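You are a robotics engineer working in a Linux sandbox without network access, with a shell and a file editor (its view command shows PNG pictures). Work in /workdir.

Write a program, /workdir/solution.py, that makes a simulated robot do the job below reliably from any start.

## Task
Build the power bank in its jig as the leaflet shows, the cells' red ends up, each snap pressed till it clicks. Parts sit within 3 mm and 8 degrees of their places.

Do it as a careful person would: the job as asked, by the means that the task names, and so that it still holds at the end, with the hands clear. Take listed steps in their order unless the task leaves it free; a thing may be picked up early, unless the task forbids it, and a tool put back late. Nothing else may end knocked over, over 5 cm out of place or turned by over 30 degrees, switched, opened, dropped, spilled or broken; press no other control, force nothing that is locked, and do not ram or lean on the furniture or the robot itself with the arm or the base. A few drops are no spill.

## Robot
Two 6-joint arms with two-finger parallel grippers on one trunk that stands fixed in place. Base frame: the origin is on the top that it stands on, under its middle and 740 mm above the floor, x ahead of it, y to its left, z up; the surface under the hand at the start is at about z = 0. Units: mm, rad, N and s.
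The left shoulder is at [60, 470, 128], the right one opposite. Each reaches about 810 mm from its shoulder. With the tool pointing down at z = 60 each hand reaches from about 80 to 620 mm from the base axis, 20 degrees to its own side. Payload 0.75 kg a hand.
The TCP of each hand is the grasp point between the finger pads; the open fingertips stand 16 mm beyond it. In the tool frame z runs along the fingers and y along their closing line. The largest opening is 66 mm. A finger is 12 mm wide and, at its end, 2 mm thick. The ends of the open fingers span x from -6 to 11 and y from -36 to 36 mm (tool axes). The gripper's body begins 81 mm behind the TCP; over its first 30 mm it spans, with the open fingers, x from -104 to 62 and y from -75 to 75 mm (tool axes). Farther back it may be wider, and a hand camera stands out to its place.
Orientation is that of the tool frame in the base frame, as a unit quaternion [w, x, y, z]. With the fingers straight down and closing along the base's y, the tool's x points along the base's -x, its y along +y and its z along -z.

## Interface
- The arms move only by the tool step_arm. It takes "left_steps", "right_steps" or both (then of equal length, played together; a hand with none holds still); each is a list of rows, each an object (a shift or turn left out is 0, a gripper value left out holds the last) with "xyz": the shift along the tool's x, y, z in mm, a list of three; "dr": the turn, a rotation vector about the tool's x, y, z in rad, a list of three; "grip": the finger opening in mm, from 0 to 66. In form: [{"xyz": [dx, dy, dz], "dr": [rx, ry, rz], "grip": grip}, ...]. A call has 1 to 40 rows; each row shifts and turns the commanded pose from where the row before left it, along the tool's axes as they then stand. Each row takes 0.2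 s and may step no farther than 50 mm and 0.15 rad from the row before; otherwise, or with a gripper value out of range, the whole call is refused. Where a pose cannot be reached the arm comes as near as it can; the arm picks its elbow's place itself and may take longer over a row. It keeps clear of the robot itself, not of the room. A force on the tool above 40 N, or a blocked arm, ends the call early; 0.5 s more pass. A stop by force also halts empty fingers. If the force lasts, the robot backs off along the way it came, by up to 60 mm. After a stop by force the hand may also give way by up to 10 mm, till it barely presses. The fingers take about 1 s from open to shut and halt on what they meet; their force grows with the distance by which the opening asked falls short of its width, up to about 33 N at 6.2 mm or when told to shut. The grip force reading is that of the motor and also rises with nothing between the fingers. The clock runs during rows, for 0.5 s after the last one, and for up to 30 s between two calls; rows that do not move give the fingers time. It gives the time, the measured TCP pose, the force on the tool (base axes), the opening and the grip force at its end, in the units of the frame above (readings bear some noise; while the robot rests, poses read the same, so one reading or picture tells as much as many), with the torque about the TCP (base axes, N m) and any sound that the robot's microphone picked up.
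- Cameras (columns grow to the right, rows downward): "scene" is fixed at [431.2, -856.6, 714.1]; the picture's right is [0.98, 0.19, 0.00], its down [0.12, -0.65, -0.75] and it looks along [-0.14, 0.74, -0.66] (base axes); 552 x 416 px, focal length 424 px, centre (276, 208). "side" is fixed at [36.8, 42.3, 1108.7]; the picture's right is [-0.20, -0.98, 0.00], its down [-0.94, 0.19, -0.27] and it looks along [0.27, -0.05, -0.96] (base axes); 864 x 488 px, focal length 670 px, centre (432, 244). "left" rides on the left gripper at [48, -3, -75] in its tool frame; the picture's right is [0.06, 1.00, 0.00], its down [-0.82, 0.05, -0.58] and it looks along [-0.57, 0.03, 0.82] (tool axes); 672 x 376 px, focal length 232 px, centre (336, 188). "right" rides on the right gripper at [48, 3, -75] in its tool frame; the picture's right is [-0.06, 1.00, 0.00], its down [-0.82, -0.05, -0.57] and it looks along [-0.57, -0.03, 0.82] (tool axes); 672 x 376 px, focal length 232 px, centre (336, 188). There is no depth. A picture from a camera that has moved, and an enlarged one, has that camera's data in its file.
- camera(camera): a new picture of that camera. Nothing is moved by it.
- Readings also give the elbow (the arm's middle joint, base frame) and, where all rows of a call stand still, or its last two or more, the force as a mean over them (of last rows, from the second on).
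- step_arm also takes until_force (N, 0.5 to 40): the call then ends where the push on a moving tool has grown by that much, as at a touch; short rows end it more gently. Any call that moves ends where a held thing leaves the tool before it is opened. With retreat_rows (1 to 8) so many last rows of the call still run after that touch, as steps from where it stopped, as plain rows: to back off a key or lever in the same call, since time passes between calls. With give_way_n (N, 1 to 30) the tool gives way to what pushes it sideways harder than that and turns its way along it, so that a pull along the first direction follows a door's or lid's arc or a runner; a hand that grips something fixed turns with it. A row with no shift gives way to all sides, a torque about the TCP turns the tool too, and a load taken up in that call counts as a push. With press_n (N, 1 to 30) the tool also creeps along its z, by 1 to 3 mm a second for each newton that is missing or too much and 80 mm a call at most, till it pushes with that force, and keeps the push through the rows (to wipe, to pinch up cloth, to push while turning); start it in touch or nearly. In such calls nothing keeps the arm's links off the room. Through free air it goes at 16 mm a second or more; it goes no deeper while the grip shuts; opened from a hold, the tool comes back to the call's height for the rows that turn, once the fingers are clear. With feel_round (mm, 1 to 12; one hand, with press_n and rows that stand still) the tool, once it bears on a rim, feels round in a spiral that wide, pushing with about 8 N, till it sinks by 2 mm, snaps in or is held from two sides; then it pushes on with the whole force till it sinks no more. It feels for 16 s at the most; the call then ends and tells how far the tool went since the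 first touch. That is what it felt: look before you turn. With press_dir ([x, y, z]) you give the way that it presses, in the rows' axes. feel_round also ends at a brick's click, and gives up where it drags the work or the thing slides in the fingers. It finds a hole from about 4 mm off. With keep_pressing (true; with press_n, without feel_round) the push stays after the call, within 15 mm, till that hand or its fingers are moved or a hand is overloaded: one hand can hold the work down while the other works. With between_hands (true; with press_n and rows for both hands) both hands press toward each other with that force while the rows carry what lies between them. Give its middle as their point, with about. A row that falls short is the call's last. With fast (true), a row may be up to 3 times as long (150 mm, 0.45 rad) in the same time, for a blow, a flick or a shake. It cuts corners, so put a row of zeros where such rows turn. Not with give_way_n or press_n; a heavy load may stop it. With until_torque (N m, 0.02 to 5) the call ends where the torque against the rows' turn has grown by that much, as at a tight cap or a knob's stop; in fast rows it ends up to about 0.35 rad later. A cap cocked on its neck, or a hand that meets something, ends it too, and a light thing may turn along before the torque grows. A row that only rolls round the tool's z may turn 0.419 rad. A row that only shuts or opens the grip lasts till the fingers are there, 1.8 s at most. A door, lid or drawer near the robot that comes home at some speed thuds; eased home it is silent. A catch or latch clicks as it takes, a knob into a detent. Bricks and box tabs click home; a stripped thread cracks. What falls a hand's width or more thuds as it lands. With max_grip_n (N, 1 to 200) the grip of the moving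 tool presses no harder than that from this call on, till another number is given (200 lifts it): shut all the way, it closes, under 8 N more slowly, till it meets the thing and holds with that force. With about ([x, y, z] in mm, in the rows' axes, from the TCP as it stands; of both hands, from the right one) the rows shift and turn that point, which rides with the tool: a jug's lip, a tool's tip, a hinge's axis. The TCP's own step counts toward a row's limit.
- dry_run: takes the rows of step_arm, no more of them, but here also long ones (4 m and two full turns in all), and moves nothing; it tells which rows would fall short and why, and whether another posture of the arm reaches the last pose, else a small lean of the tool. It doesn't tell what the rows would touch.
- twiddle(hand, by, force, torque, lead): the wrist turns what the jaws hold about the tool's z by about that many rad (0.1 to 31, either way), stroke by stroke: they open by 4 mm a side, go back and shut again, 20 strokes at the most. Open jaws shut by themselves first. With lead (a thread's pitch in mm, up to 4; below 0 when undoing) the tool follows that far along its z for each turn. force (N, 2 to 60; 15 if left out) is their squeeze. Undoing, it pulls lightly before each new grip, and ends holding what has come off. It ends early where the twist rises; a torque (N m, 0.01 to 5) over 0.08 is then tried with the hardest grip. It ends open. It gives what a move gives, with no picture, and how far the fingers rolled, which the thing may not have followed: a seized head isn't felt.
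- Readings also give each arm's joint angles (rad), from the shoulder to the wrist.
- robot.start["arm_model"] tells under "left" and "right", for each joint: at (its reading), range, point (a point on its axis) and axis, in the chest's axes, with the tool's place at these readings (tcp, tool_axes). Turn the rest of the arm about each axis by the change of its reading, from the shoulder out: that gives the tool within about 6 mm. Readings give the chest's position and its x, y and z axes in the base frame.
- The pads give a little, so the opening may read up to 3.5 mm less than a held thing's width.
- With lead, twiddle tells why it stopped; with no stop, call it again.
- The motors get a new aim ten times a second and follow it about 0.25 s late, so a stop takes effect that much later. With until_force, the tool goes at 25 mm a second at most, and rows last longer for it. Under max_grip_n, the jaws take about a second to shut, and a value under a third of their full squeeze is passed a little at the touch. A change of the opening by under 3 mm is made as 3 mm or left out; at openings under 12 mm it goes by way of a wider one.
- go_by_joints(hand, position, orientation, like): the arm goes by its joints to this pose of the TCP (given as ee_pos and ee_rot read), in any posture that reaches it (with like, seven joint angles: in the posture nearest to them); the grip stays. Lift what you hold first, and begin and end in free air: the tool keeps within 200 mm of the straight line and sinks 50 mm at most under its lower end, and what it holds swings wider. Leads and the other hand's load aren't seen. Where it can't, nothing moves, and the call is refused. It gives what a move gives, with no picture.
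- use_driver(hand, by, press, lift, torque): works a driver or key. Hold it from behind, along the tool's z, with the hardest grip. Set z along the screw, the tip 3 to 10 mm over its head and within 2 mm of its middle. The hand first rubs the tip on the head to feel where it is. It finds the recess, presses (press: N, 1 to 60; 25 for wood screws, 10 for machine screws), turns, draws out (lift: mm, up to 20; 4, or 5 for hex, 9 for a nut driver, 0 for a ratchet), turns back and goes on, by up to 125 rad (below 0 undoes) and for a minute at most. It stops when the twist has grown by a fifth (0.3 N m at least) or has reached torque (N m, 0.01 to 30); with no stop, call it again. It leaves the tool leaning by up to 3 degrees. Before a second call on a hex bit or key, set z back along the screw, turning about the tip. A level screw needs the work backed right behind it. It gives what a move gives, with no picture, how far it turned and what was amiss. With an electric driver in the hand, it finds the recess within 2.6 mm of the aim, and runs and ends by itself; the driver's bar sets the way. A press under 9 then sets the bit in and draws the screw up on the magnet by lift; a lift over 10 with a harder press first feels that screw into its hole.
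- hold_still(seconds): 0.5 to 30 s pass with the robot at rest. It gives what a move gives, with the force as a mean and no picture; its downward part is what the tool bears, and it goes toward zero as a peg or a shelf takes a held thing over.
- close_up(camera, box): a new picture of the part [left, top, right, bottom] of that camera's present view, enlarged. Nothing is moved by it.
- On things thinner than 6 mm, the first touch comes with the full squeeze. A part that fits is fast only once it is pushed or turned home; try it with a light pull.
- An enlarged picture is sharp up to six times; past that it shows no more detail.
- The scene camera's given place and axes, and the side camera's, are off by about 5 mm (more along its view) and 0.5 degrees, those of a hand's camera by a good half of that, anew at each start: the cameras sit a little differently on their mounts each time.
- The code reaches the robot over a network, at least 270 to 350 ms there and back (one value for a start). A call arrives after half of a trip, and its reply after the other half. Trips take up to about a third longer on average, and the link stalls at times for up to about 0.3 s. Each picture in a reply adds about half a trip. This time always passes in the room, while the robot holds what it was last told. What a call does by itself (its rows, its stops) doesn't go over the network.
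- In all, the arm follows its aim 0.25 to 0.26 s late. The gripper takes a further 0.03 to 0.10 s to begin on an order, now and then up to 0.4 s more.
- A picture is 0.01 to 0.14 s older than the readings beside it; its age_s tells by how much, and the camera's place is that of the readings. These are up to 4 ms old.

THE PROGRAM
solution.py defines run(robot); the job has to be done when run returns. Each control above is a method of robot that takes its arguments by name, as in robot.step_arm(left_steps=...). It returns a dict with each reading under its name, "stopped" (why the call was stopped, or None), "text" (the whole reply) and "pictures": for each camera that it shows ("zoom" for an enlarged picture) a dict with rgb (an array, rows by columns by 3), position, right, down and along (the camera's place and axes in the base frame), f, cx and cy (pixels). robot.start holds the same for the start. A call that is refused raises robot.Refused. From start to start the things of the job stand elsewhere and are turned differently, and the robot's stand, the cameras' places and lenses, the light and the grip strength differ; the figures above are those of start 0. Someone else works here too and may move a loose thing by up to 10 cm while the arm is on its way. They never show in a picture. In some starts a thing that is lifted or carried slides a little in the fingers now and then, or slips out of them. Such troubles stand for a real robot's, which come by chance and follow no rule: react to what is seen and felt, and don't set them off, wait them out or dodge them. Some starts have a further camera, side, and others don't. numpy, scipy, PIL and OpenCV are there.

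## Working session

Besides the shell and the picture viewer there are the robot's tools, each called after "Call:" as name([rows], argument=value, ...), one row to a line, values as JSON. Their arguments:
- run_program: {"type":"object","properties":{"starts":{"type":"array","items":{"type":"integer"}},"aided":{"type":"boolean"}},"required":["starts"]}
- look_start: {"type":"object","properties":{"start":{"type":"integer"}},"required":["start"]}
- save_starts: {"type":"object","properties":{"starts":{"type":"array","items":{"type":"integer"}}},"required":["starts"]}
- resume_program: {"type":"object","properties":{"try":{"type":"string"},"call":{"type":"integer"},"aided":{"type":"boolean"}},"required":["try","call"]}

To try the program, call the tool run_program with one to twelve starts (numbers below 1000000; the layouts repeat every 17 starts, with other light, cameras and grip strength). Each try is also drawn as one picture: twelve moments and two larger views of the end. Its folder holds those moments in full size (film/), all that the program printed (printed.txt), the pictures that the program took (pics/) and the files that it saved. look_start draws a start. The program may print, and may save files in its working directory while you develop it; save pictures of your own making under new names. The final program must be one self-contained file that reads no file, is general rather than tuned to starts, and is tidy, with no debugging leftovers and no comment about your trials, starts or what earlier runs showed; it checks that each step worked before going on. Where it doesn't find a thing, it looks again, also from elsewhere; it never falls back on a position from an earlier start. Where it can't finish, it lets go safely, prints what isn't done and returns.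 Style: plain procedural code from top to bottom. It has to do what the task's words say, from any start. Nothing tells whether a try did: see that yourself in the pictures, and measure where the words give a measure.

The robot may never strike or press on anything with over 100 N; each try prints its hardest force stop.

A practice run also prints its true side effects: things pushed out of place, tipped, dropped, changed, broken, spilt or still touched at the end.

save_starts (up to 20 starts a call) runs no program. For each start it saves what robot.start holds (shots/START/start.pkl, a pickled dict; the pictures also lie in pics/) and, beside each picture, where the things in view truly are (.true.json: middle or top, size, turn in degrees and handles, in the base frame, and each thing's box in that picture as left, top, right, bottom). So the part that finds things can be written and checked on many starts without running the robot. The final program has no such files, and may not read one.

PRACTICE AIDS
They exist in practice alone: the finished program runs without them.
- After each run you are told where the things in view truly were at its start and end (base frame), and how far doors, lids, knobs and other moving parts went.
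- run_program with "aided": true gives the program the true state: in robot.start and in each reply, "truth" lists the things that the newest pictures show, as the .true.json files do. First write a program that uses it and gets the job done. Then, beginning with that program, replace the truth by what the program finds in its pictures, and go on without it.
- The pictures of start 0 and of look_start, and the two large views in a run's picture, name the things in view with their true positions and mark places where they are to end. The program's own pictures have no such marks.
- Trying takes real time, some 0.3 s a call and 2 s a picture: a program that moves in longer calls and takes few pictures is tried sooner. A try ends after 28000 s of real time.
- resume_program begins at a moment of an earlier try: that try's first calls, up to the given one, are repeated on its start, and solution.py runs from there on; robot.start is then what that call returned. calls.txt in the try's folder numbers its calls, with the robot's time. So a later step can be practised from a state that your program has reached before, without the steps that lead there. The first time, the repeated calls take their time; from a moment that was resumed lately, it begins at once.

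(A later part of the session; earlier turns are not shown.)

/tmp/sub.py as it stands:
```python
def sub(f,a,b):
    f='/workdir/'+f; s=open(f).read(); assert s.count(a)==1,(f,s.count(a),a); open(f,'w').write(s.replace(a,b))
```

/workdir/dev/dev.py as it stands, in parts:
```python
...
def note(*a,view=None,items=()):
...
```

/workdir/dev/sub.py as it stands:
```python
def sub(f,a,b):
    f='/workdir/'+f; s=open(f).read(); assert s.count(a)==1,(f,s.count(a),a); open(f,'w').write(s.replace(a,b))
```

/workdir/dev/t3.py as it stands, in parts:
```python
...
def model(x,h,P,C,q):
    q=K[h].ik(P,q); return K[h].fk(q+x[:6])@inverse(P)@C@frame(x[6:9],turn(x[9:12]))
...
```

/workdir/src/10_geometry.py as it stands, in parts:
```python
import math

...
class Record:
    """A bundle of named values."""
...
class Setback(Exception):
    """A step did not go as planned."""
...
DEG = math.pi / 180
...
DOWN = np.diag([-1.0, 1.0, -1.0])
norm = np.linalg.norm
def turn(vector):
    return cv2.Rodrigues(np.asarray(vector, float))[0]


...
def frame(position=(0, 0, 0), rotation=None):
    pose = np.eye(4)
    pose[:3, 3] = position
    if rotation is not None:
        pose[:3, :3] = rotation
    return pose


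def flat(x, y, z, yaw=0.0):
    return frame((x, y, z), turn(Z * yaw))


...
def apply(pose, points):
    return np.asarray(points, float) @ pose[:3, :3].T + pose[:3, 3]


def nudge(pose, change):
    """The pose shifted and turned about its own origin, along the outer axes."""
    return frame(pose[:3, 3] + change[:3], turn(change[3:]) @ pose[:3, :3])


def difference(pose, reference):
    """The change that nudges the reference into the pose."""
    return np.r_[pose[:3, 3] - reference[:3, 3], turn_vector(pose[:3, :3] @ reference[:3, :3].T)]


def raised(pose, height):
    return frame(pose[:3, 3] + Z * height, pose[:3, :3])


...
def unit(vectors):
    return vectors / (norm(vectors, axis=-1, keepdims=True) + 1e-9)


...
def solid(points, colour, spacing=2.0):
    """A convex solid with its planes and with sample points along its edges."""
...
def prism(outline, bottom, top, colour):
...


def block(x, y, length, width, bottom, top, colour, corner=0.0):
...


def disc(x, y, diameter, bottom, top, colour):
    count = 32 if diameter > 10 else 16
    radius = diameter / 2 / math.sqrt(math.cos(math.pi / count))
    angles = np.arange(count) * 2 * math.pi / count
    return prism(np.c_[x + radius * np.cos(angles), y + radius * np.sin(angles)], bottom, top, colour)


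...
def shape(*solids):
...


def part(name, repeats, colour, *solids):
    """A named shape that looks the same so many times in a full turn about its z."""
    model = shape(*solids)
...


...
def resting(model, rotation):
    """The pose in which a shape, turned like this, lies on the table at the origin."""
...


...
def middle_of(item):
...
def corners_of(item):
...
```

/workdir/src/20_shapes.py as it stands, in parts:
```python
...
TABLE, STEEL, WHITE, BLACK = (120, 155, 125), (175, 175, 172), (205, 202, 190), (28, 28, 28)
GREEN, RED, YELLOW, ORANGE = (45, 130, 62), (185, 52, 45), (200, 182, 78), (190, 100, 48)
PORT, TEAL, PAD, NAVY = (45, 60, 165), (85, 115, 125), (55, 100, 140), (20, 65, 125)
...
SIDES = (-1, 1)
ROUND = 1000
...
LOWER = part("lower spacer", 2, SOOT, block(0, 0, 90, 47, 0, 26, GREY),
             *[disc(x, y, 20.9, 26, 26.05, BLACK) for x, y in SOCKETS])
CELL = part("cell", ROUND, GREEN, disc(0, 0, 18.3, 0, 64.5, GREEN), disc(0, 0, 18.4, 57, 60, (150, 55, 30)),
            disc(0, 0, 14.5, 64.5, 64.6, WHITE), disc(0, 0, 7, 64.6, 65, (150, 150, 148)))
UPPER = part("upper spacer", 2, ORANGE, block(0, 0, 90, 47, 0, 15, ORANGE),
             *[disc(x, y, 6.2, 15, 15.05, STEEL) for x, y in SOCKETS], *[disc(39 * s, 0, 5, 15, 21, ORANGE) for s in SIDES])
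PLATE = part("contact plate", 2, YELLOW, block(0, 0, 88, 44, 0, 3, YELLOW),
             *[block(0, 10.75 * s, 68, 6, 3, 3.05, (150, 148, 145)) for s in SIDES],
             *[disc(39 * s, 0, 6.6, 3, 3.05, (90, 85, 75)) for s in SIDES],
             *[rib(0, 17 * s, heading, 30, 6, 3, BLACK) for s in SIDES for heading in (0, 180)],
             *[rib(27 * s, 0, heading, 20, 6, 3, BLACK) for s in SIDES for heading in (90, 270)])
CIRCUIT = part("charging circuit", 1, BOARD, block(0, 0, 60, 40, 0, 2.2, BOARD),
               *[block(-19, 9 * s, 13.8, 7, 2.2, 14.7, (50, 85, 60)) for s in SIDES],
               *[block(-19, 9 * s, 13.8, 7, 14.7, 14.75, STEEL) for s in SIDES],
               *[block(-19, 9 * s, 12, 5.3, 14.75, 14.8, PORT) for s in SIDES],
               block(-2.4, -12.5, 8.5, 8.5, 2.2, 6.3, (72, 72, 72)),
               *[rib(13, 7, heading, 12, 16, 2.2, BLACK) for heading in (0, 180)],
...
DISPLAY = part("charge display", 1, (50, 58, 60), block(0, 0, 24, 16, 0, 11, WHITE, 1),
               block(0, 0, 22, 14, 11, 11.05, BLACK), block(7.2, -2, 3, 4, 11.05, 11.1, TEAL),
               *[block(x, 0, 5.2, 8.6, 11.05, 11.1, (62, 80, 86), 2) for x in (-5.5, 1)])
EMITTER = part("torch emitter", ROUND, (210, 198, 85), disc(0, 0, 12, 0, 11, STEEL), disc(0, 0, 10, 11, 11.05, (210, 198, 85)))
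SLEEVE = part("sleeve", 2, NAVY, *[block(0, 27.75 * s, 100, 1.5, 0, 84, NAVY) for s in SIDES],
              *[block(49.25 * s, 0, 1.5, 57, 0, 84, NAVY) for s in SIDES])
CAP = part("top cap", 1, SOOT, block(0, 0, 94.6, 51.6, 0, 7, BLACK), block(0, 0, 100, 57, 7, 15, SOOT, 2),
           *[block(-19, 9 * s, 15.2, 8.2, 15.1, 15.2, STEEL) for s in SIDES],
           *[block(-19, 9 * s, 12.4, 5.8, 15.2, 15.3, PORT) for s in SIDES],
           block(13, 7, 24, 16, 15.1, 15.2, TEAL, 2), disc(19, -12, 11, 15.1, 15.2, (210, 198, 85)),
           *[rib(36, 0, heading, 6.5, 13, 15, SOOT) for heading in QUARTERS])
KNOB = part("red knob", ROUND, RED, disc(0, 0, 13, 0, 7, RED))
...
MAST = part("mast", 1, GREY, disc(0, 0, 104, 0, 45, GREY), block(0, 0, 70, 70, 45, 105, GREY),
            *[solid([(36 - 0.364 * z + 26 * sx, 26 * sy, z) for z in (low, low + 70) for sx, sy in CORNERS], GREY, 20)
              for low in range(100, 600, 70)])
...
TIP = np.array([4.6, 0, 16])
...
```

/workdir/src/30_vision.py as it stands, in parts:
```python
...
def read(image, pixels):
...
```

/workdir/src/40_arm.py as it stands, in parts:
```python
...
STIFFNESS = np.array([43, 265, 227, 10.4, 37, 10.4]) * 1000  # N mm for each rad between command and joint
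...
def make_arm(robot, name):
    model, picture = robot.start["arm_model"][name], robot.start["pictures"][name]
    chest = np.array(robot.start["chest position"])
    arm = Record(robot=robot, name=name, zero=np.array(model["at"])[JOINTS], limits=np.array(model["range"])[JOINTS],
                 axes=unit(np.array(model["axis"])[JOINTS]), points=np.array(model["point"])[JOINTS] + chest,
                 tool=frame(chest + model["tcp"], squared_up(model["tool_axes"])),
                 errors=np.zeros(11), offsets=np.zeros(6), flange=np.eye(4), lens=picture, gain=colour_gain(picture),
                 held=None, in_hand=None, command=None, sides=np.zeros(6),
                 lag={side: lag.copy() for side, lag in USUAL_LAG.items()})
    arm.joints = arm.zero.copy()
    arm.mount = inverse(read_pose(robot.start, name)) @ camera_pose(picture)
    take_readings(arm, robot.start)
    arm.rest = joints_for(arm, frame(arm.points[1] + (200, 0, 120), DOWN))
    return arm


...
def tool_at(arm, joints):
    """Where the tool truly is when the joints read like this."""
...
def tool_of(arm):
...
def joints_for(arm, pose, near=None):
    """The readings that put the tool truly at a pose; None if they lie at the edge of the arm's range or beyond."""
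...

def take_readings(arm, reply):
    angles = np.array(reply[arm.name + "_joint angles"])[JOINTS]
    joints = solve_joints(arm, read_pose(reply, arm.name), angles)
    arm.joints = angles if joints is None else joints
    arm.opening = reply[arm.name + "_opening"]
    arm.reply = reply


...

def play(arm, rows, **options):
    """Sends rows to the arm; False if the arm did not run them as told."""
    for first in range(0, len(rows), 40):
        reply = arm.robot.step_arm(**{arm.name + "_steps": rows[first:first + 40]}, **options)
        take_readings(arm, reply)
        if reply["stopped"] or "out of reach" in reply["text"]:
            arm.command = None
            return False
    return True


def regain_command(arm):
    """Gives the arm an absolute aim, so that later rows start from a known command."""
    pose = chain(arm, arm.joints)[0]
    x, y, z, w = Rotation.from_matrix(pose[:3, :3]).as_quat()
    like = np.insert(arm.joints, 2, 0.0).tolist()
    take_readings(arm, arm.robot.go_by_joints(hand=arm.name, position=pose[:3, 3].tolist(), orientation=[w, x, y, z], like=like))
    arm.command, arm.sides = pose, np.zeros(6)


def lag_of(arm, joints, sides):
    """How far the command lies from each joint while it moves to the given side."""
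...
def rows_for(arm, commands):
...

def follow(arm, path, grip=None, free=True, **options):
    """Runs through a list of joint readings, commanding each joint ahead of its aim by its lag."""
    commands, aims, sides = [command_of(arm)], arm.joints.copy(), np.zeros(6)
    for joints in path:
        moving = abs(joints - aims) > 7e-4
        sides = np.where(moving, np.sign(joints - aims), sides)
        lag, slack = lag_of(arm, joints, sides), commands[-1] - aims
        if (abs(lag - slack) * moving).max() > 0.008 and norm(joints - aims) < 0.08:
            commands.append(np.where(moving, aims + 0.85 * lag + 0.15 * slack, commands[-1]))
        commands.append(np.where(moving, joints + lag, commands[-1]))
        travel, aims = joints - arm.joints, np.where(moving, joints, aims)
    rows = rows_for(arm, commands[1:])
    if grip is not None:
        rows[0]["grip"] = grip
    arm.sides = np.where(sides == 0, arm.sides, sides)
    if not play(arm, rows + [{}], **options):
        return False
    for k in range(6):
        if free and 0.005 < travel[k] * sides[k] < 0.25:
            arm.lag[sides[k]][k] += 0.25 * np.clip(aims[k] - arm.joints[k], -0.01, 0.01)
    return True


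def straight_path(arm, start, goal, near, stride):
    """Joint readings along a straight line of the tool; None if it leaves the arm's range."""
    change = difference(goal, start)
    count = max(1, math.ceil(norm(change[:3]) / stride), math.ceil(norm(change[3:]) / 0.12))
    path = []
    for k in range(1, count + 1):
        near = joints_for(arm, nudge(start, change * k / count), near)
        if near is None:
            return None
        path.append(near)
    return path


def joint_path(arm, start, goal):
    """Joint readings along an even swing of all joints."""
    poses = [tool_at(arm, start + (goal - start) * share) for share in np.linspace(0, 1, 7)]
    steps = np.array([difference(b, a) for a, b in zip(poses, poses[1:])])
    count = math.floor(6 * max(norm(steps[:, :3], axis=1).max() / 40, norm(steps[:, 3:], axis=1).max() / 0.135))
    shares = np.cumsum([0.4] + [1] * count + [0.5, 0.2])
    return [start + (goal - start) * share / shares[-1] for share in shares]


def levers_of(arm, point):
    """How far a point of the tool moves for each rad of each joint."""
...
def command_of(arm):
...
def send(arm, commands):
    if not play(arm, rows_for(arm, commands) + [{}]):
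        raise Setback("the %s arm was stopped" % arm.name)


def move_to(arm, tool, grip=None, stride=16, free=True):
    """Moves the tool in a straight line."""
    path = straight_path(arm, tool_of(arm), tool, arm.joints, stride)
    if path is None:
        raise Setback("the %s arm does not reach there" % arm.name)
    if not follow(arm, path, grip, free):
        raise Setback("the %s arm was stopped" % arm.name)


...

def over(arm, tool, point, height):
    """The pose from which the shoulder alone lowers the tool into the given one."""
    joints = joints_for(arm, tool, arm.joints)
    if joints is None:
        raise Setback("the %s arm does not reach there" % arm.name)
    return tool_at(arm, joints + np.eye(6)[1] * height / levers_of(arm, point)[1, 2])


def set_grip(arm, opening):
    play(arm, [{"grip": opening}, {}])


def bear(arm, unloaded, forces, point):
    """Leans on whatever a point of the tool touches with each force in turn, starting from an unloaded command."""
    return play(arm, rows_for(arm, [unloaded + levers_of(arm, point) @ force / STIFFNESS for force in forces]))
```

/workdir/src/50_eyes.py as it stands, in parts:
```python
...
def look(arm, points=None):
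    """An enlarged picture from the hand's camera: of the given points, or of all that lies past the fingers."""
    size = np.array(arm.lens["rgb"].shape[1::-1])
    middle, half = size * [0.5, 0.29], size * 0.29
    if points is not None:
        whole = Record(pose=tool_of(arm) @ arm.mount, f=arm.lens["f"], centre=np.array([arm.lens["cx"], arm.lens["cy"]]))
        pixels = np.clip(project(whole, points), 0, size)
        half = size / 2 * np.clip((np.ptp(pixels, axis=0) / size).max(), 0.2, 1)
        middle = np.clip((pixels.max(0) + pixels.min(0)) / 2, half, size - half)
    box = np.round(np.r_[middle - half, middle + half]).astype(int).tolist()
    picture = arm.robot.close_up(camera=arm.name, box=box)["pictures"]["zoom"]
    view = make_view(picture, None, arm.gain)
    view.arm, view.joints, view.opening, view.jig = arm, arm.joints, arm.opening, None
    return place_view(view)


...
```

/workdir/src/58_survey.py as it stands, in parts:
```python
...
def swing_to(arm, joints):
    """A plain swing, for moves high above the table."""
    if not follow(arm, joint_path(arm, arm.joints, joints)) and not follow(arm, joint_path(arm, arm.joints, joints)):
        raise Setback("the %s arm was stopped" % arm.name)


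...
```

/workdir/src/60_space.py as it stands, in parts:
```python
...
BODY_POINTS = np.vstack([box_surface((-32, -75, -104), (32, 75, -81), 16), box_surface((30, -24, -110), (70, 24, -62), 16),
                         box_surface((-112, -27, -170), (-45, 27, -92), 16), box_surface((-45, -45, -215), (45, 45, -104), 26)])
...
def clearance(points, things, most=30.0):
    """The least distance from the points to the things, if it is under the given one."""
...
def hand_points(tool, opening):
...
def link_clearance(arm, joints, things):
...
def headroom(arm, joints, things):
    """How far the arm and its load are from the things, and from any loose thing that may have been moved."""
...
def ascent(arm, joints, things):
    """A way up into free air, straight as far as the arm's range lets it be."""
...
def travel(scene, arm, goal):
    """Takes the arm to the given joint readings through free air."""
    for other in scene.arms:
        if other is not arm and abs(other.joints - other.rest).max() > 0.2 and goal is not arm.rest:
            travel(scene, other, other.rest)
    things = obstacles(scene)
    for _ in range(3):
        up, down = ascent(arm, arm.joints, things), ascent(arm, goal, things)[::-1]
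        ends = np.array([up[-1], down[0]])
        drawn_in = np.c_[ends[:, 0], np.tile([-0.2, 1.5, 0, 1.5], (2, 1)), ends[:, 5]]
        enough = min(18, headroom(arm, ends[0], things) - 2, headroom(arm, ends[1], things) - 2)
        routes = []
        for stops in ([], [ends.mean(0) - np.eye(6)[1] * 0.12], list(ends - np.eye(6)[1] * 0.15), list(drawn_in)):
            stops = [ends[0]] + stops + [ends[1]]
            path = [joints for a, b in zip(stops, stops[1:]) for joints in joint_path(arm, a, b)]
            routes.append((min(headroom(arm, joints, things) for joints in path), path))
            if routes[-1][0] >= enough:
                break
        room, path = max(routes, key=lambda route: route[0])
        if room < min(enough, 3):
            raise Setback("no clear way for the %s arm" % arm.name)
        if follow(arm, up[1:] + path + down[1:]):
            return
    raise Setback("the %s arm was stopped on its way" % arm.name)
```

```bash
cd /workdir && export OPENBLAS_NUM_THREADS=1; python3 - <<'E'
exec(open('/workdir/dev/sub.py').read())
sub('src/10_geometry.py','''def disc(x, y, diameter, bottom, top, colour):
    count = 32 if diameter > 10 else 16
    radius = diameter / 2 / math.sqrt(math.cos(math.pi / count))
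    angles = np.arange(count) * 2 * math.pi / count
    return prism(np.c_[x + radius * np.cos(angles), y + radius * np.sin(angles)], bottom, top, colour)
''','''def disc(x, y, diameter, bottom, top, colour, bevel=0.0):
    count = 32 if diameter > 10 else 16
    radius = diameter / 2 / math.sqrt(math.cos(math.pi / count))
    rings = [(radius, bottom), (radius, top - bevel), (radius - 0.75 * bevel, top)]
    return solid([(x + r * math.cos(a), y + r * math.sin(a), z) for r, z in rings for a in np.arange(count) * 2 * math.pi / count], colour)
''')
sub('src/20_shapes.py','''CELL = part("cell", ROUND, GREEN, disc(0, 0, 18.3, 0, 64.5, GREEN), disc(0, 0, 18.4, 57, 60, (150, 55, 30)),
            disc(0, 0, 14.5, 64.5, 64.6, WHITE), disc(0, 0, 7, 64.6, 65, (150, 150, 148)))''',
'''CELL = part("cell", ROUND, GREEN, disc(0, 0, 18.1, 0, 64.65, GREEN, 1), disc(0, 0, 18.2, 57.4, 61.2, (170, 60, 35)),
            disc(0, 0, 14.7, 64.65, 64.75, WHITE), disc(0, 0, 8, 64.75, 64.9, (150, 150, 148)))''')
sub('src/20_shapes.py','''disc(39 * s, 0, 5, 15, 21, ORANGE)''','''disc(39 * s, 0, 5, 15, 22, ORANGE, 1)''')
sub('src/20_shapes.py','''SLEEVE = part("sleeve", 2, NAVY, *[block(0, 27.75 * s, 100, 1.5, 0, 84, NAVY) for s in SIDES],
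              *[block(49.25 * s, 0, 1.5, 57, 0, 84, NAVY) for s in SIDES])''',
'''SLEEVE = part("sleeve", 1, NAVY,
              *[prism([(a * x, s * y) for a in SIDES for x, y in ((48.2, 26.7), (49.4, 27.9), (48, 28.5))], 0, 84, NAVY) for s in SIDES],
              *[prism([(s * x, a * y) for a in SIDES for x, y in ((48.2, 26.7), (49.4, 27.9), (50, 26.5))], 0, 84, NAVY) for s in SIDES])''')

# arm
sub('src/40_arm.py','''def play(arm, rows, **options):
    """Sends rows to the arm; False if the arm did not run them as told."""
    for first in range(0, len(rows), 40):
        reply = arm.robot.step_arm(**{arm.name + "_steps": rows[first:first + 40]}, **options)
        take_readings(arm, reply)
        if reply["stopped"] or "out of reach" in reply["text"]:
            arm.command = None
            return False
    return True
''','''def ask(arm, control, **arguments):
    """Calls a control of the robot, and counts the snaps that were heard meanwhile."""
    try:
        reply = getattr(arm.robot, control)(**arguments)
    except arm.robot.Refused as refusal:
        arm.command = None
        raise Setback("the robot refused: %s" % refusal)
    arm.snaps += "snap" in str(reply.get("heard"))
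    return reply


def has_load(arm):
    return arm.held is not None and arm.opening > arm.width - 5


def play(arm, rows, may_stop=False):
    """Sends rows to the arm; False if the arm did not run them as told."""
    for first in range(0, len(rows), 40):
        reply = ask(arm, "step_arm", **{arm.name + "_steps": rows[first:first + 40]})
        take_readings(arm, reply)
        stopped = reply["stopped"] or "out of reach" in reply["text"]
        if stopped:
            arm.command = None
        if arm.held is not None and ("left the tool" in str(stopped) or not has_load(arm)):
            name, arm.held = arm.held.shape.name, None
            raise Setback("the %s slipped out of the hand" % name)
        if stopped and not may_stop:
            raise Setback("the %s arm was stopped: %s" % (arm.name, stopped))
        if stopped:
            return False
    return True
''')
sub('src/40_arm.py','''arm.robot.go_by_joints(hand=arm.name, position''','''ask(arm, "go_by_joints", hand=arm.name, position''')
sub('src/40_arm.py','''def follow(arm, path, grip=None, free=True, **options):''','''def follow(arm, path, free=True):''')
sub('src/40_arm.py','''    rows = rows_for(arm, commands[1:])
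    if grip is not None:
        rows[0]["grip"] = grip
    arm.sides = np.where(sides == 0, arm.sides, sides)
    if not play(arm, rows + [{}], **options):
        return False
''','''    arm.sides = np.where(sides == 0, arm.sides, sides)
    send(arm, commands[1:])
''')
sub('src/40_arm.py','''np.clip(aims[k] - arm.joints[k], -0.01, 0.01)
    return True
''','''np.clip(aims[k] - arm.joints[k], -0.01, 0.01)
''')
sub('src/40_arm.py','''    if not play(arm, rows_for(arm, commands) + [{}]):
        raise Setback("the %s arm was stopped" % arm.name)


def move_to(arm, tool, grip=None, stride=16, free=True):
    """Moves the tool in a straight line."""
    path = straight_path(arm, tool_of(arm), tool, arm.joints, stride)
    if path is None:
        raise Setback("the %s arm does not reach there" % arm.name)
    if not follow(arm, path, grip, free):
        raise Setback("the %s arm was stopped" % arm.name)
''','''    play(arm, rows_for(arm, commands) + [{}])


def move_to(arm, tool, stride=16, free=True):
    """Moves the tool in a straight line."""
    start, path = tool_of(arm), [arm.joints]
    change = difference(tool, start)
    count = max(1, math.ceil(norm(change[:3]) / stride), math.ceil(norm(change[3:]) / 0.12))
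    for k in range(1, count + 1):
        path.append(reach_for(arm, nudge(start, change * k / count), path[-1]))
    follow(arm, path[1:], free)
''')
s=open('src/40_arm.py').read()
a=s.index('def straight_path'); b=s.index('def joint_path'); s=s[:a]+s[b:]
a=s.index('def over(')
s=s[:a]+'''def over(arm, tool, point, height):
    """The pose from which the shoulder alone lowers the tool into the given one."""
    return tool_at(arm, reach_for(arm, tool, arm.joints) + np.eye(6)[1] * height / levers_of(arm, point)[1, 2])


def set_grip(arm, opening):
    play(arm, [{"grip": opening}, {}])


def slack_of(arm):
    """The command under which no joint pushes either way."""
    return arm.joints + (lag_of(arm, arm.joints, np.ones(6)) + lag_of(arm, arm.joints, -np.ones(6))) / 2


def press(arm, point, forces):
    """Bears straight down at a point of the tool with each force in turn, till something snaps; then eases off."""
    command_of(arm)
    slack, snaps, give = slack_of(arm), arm.snaps, -levers_of(arm, point)[:, 2] / STIFFNESS
    for force in forces:
        went = play(arm, rows_for(arm, [slack + give * force] * 3), may_stop=True)
        note("  press", force, apply(tool_of(arm), point), arm.reply[arm.name + "_force"], arm.reply.get("heard"), arm.reply["stopped"])
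        if arm.snaps > snaps or not went:
            break
    command_of(arm)
    send(arm, [slack_of(arm)])
    arm.sides = np.zeros(6)
'''
s=s.replace('''def take_readings(''','''def reach_for(arm, pose, near=None):
    joints = joints_for(arm, pose, near)
    if joints is None:
        raise Setback("the %s arm does not reach there" % arm.name)
    return joints


def take_readings(''')
s=s.replace('held=None, in_hand=None, command=None,','held=None, in_hand=None, width=0.0, span=66.0, snaps=0, command=None,')
open('src/40_arm.py','w').write(s)
sub('src/50_eyes.py','arm.robot.close_up(camera=arm.name, box=box)','ask(arm, "close_up", camera=arm.name, box=box)')
sub('src/58_survey.py','''    if not follow(arm, joint_path(arm, arm.joints, joints)) and not follow(arm, joint_path(arm, arm.joints, joints)):
        raise Setback("the %s arm was stopped" % arm.name)
''','''    follow(arm, joint_path(arm, arm.joints, joints))
''')
s=open('src/60_space.py').read()
a=s.index('    for _ in range(3):\n        up, down')
s=s[:a]+'''    up, down = ascent(arm, arm.joints, things), ascent(arm, goal, things)[::-1]
    ends = np.array([up[-1], down[0]])
    drawn_in = np.c_[ends[:, 0], np.tile([-0.2, 1.5, 0, 1.5], (2, 1)), ends[:, 5]]
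    enough = min(18, headroom(arm, ends[0], things) - 2, headroom(arm, ends[1], things) - 2)
    routes = []
    for stops in ([], [ends.mean(0) - np.eye(6)[1] * 0.12], list(ends - np.eye(6)[1] * 0.15), list(drawn_in)):
        stops = [ends[0]] + stops + [ends[1]]
        path = [joints for a, b in zip(stops, stops[1:]) for joints in joint_path(arm, a, b)]
        routes.append((min(headroom(arm, joints, things) for joints in path), path))
        if routes[-1][0] >= enough:
            break
    room, path = max(routes, key=lambda route: route[0])
    if room < min(enough, 3):
        raise Setback("no clear way for the %s arm" % arm.name)
    follow(arm, up[1:] + path + down[1:])
'''
open('src/60_space.py','w').write(s)
E
cat > src/65_plan.py <<'E'

# ---------------------------------------------------------------- grasps, and the ways in which parts rest

STANDOFF = 70  # how far back along the fingers the hand looks at a part before it takes it
HALF_TIP = 4.85
TILTS = np.arange(-5, 6) * 11.25 * DEG
HALF_TURN = turn(Z * math.pi)


def pinches(middle, size, depth, margin, offsets=(0,), axes=np.eye(3), faces=range(4), flips=(np.eye(3),), cost=0.0):
    """Grasps across the y of a box, from its top (face 0) and round it.

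    The fingertips go so deep into the box, but stay a margin away from the faces that it may rest on.
    """
    holds = []
    for face in faces:
        across, tall = size[::-2] if face % 2 else size[::2]
        for x, tilt, flip in itertools.product([x for x in offsets if abs(x) < max(across / 2 - 10, 1)], TILTS, flips):
            rotation, side = turn(Y * tilt) @ DOWN @ flip, -np.sign(tilt)
            tip = np.array([x - 5 * math.sin(tilt), 0, max(tall / 2 - depth, margin - tall / 2) + HALF_TIP * abs(math.sin(tilt))])
            if abs(tilt) > 30 * DEG:
                tip[0] -= side * max(side * tip[0] + HALF_TIP * math.cos(tilt) + margin - across / 2, 0)
            pose = frame(middle, axes @ turn(Y * face * math.pi / 2)) @ frame(tip - rotation @ TIP, rotation)
            holds.append(Record(pose=pose, width=size[1], cost=cost + abs(x) / 15))
    return holds


def wall_pinch(side, top, tilt, flip):
    """A pinch on a narrow wall of the sleeve, at one of its open ends."""
    rotation = (np.eye(3) if top else turn(X * math.pi)) @ turn(X * tilt) @ turn(Z * math.pi / 2) @ DOWN @ flip
    tip = np.array([49.1 * side, 0, 84 if top else 0]) + 19 * rotation[:, 2] - Y * 9 * rotation[1, 2] / abs(rotation[2, 2])
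    return Record(pose=frame(tip - rotation @ TIP, rotation), width=1.8, cost=3.0)


BOTH = (np.eye(3), HALF_TURN)
ACROSS_X, ACROSS_Z = turn(Z * math.pi / 2), turn(X * math.pi / 2)
GRASPS = {
    LOWER: pinches(Z * 13, (90, 47, 26), 13, 2, (0, -22, 22)) + pinches(Z * 13, (90, 26, 47), 20, 2, (0,), ACROSS_Z, flips=BOTH, cost=3),
    CELL: pinches(Z * 32.5, (18.1, 18.1, 65), 13, 2, (0, -18, 18)),
    UPPER: pinches(Z * 7.5, (90, 47, 15), 12.5, 2, (0, -22, 22)) + pinches(Z * 7.5, (90, 15, 47), 20, 2, (0,), ACROSS_Z, flips=BOTH, cost=3),
    PLATE: pinches(Z * 1.5, (88, 44, 3), 9, -2, faces=(0, 2)) + pinches(Z * 1.5, (88, 44, 3), 9, 0.2, faces=(0, 2), cost=3),
    CIRCUIT: pinches((-19, 0, 8.5), (13.8, 25, 12.6), 12, 2.3, faces=(0,), flips=BOTH),
    EMITTER: pinches(Z * 5.5, (12, 12, 11), 9, 2.8),
    DISPLAY: pinches(Z * 5.5, (24, 16, 11), 12, 2.8, flips=BOTH) + pinches(Z * 5.5, (16, 24, 11), 12, 2.8, (0,), ACROSS_X, flips=BOTH),
    SLEEVE: pinches(Z * 42, (100, 57, 84), 22, 2, (0, -20, 20), flips=BOTH)
            + [wall_pinch(*choice) for choice in itertools.product(SIDES, (True, False), TILTS[[0, 1, 2, -3, -2, -1]], BOTH)],
    CAP: pinches(Z * 7.5, (100, 57, 15), 7.5, 2, (0, -22, 22), flips=BOTH),
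    KNOB: pinches(Z * 3.5, (13, 13, 7), 9, 1.5),
}
FINGERTIP_HOLDS = pinches(Z * 0, (40, 0, 0), 0, 0, faces=(0,))[2:-2]

UPRIGHT, UPSIDE_DOWN = [np.eye(3)], [turn(X * math.pi)]
ON_SIDE, ON_END = ([turn(axis * side * math.pi / 2) for side in (-1, 1)] for axis in (X, Y))
STEADY_RESTS = {LOWER: UPRIGHT + UPSIDE_DOWN + ON_SIDE[:1] + ON_END[:1], UPPER: UPRIGHT + ON_END[:1], PLATE: UPRIGHT,
                CIRCUIT: UPRIGHT, CAP: UPRIGHT, **{model: UPRIGHT + UPSIDE_DOWN + ON_SIDE[:1] for model in (CELL, EMITTER, KNOB)},
                **{model: UPRIGHT + UPSIDE_DOWN + ON_SIDE + ON_END for model in (DISPLAY, SLEEVE)}}


# ---------------------------------------------------------------- choosing arms, grasps and stops on the way

MOVE_COST = 12


def equivalents(model, pose):
    """The poses in which a part looks as it does in this one."""
    count = min(model.repeats, 24)
    if model.repeats == ROUND and abs(pose[2, 2]) < 0.99:
        pose = pose @ flat(0, 0, 0, math.atan2(pose[2, 1], pose[2, 0]))
    return np.array([pose @ flat(0, 0, 0, 2 * math.pi * k / count) for k in range(count)])


def backed(tool, distance):
    return tool @ frame(-Z * distance)


def make_site(model, pose, things, rise=25, drops=(0,), gaps=(9, 4.5), least=1.2, item=None):
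    """A place where a part lies or is to lie; a hand may let go of it from any of the drops, opening by any of the gaps."""
    near = [other for other in things if other is not item and norm(middle_of(other) - pose[:3, 3]) < 420 + other.shape.radius]
    return Record(item=item, poses=equivalents(model, pose), things=near, rise=rise, drops=drops, gaps=gaps, least=least)


def strains(arm, holds, site):
    """A quick measure of how awkward each hold is in each pose (rows) of a site; infinite where it is out of the question."""
    tools = site.poses[:, None] @ np.array([hold.pose for hold in holds])
    along, tips = tools[..., :3, 2], tools[..., 2, 3] + tools[..., 2, :3] @ TIP
    tips -= HALF_TIP * abs(tools[..., 2, 0]) + abs(tools[..., 2, 1]) * [hold.width / 2 for hold in holds]
    wrist = tools[..., :3, 3] - 200 * along - arm.points[1]
    stretch = norm([wrist, wrist + Z * site.rise, wrist - along * STANDOFF], axis=-1).max(0)
    outward, lean = unit(wrist * [1, 1, 0]), np.arccos(np.clip(-along[..., 2], -1, 1))
    cost = ((np.maximum(stretch - 520, 0) / 35) ** 2 + (2 * np.cross(outward, along)[..., 2]) ** 2 + (lean / (31 * DEG)) ** 2
            + 0.5 * (1 + (tools[..., :3, 0] * outward).sum(-1)))
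    hopeless = (stretch > 594) | (lean > 60 * DEG) | (norm(wrist[..., :2], axis=-1) < 110) | (tips + site.drops[-1] < -0.5)
    return np.where(hopeless, np.inf, cost)


def stance(arm, hold, pose, site):
    """How an arm holds a part in a pose at a site, with a cost; None if it can't come and go there."""
    tool = pose @ hold.pose
    for drop in site.drops:
        lowest = hand_points(raised(tool, drop), hold.width)
        if lowest[:, 2].min() > -0.5 and clearance(lowest, site.things, 1) > min(0.4, site.least):
            break
    else:
        return None
    tool = raised(tool, drop)
    joints = joints_for(arm, tool)
    if joints is None:
        return None
    away = [joints_for(arm, goal, joints) for goal in (backed(tool, STANDOFF), raised(tool, site.rise - drop))]
    if any(stop is None for stop in away) or min(link_clearance(arm, stop, site.things) for stop in away + [joints]) < 5:
        return None
    best = None
    for gap in site.gaps:
        opening = min(hold.width + 2 * gap, 66)
        points = [hand_points(backed(tool, distance), opening) for distance in (0, 12, 28, 48, STANDOFF)]
        body = points[0][-len(BODY_POINTS):]
        room = min(clearance(body, site.things, 16) - 4, body[:, 2].min() - 6, clearance(np.vstack(points), site.things, 12),
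                   clearance(hand_points(raised(tool, site.rise / 2), hold.width), site.things, 12))
        cost = (9 / (max(room, 0) + 1) + 4 / max(gap, 2) + 2 * drop / (site.drops[-1] + 1) - 3 * min(room, 0)
                + 8 * max(abs(joints[5]) - 2.6, 0) + 8 * max(joints[4] - 1.9, 0))
        if room > site.least and (best is None or cost < best.cost):
            best = Record(arm=arm, hold=hold, site=site, pose=pose, joints=joints, opening=opening, drop=drop, cost=cost)
    return best


def best_stance(arm, hold, site):
    """The cheapest stance over all poses that are alike at a site; None if there is none."""
    best, awkward = None, strains(arm, [hold], site)[:, 0]
    for k in np.argsort(awkward):
        if awkward[k] + 1 >= (best.cost if best else 40):
            break
        found = stance(arm, hold, site.poses[k], site)
        if found:
            found.cost += awkward[k]
            best = found if best is None or found.cost < best.cost else best
    return best


def free_spots(scene, model, things):
    """Bare places on the table to set a part down: one that suits each arm, and one that suits both."""
    spots = np.array([(x, y, 5.0) for x in range(40, 561, 20) for y in range(-460, 461, 20)])
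    room = np.array([cv2.pointPolygonTest(np.float32(scene.table), spot[:2].tolist(), True) - 20 for spot in spots])
    for item in things:
        outline = cv2.convexHull(np.float32(corners_of(item)[:, :2] if item.shape is not MAST else MAST.solids[0].points[:, :2]))
        room = np.minimum(room, [-cv2.pointPolygonTest(outline, spot[:2].tolist(), True) for spot in spots])
    ease = np.minimum(room - model.radius, 60) / 12 - 100 * (room < model.radius + 10)
    reaches = [norm((spots - arm.points[1])[:, :2], axis=1) for arm in scene.arms]
    scores = [ease - abs(reach - 380) / 40 for reach in reaches + [np.maximum(*reaches)]]
    return [spots[k] * [1, 1, 0] for k in sorted({score.argmax() for score in scores}) if ease[k] > 0]


def stopovers(scene, model, things):
    """Sites on the table at which a part can change hands or grasps."""
    sites = []
    for spot, rotation in itertools.product(free_spots(scene, model, things), STEADY_RESTS[model]):
        repeats = model.repeats if abs(rotation[2, 2]) > 0.9 else 1
        for yaw in np.arange(0, 360 / repeats, 30) * DEG:
            sites.append(make_site(model, flat(*spot, yaw) @ resting(model, rotation), things, rise=30, gaps=(9,), least=4))
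    return sites


def best_route(options, sources, stops, target, shunned):
    """The first move on the cheapest way from any source to the target, as (cost, stance to take, stance to put).

    options are pairs of an arm and its holds. A source without an item is the hand itself, holding by the first hold.
    Costs are guessed at first, and worked out only for the stances on what seems to be the cheapest way.
    """
    sites, pairs = sources + stops + [target], [(arm, hold) for arm, holds in options for hold in holds]
    costs = np.array([np.concatenate([strains(arm, holds, site).min(0) for arm, holds in options]) + 2.5 for site in sites])
    extra = np.array([MOVE_COST + hold.cost + 4 * shunned.count(hold) for arm, hold in pairs])
    stances = {}
    if sources[0].item is None:
        costs[0], costs[0, 0], stances[0, 0] = np.inf, 0, None
    for _ in range(2500):
        to_go, levels = np.r_[np.full(len(sites) - 1, np.inf), 0], []
        for _ in range(4 if stops else 1):
            landing = (costs + to_go[:, None])[len(sources):]
            through = costs + landing.min(0) + extra
            levels.append((through.argmin(1), landing.argmin(0) + len(sources)))
            to_go = np.r_[through.min(1)[:-1], 0]
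        here, route = to_go[:len(sources)].argmin(), []
        total = to_go[here]
        if total == np.inf:
            break
        for pair_at, site_after in levels[::-1]:
            if here < len(sites) - 1:
                route += [(here, pair_at[here]), (site_after[pair_at[here]], pair_at[here])]
                here = route[-1][0]
        unknown = next((key for key in route if key not in stances), None)
        if unknown is None:
            return total, stances[route[0]], stances[route[1]]
        stances[unknown] = best_stance(*pairs[unknown[1]], sites[unknown[0]])
        costs[unknown] = stances[unknown].cost if stances[unknown] else np.inf
    return math.inf, None, None
E
sed -i 's/^import math$/import itertools\nimport math/' src/10_geometry.py; grep -n "ON_SIDE" src/58*.py
```

```text
6:ON_SIDE = turn(X * math.pi / 2)
64:        for rotation in [ON_SIDE, np.eye(3)] if model is SLEEVE else [np.eye(3), ON_SIDE] if model is CELL else [np.eye(3)]:
69:                    if model is SLEEVE and rotation is ON_SIDE:
```

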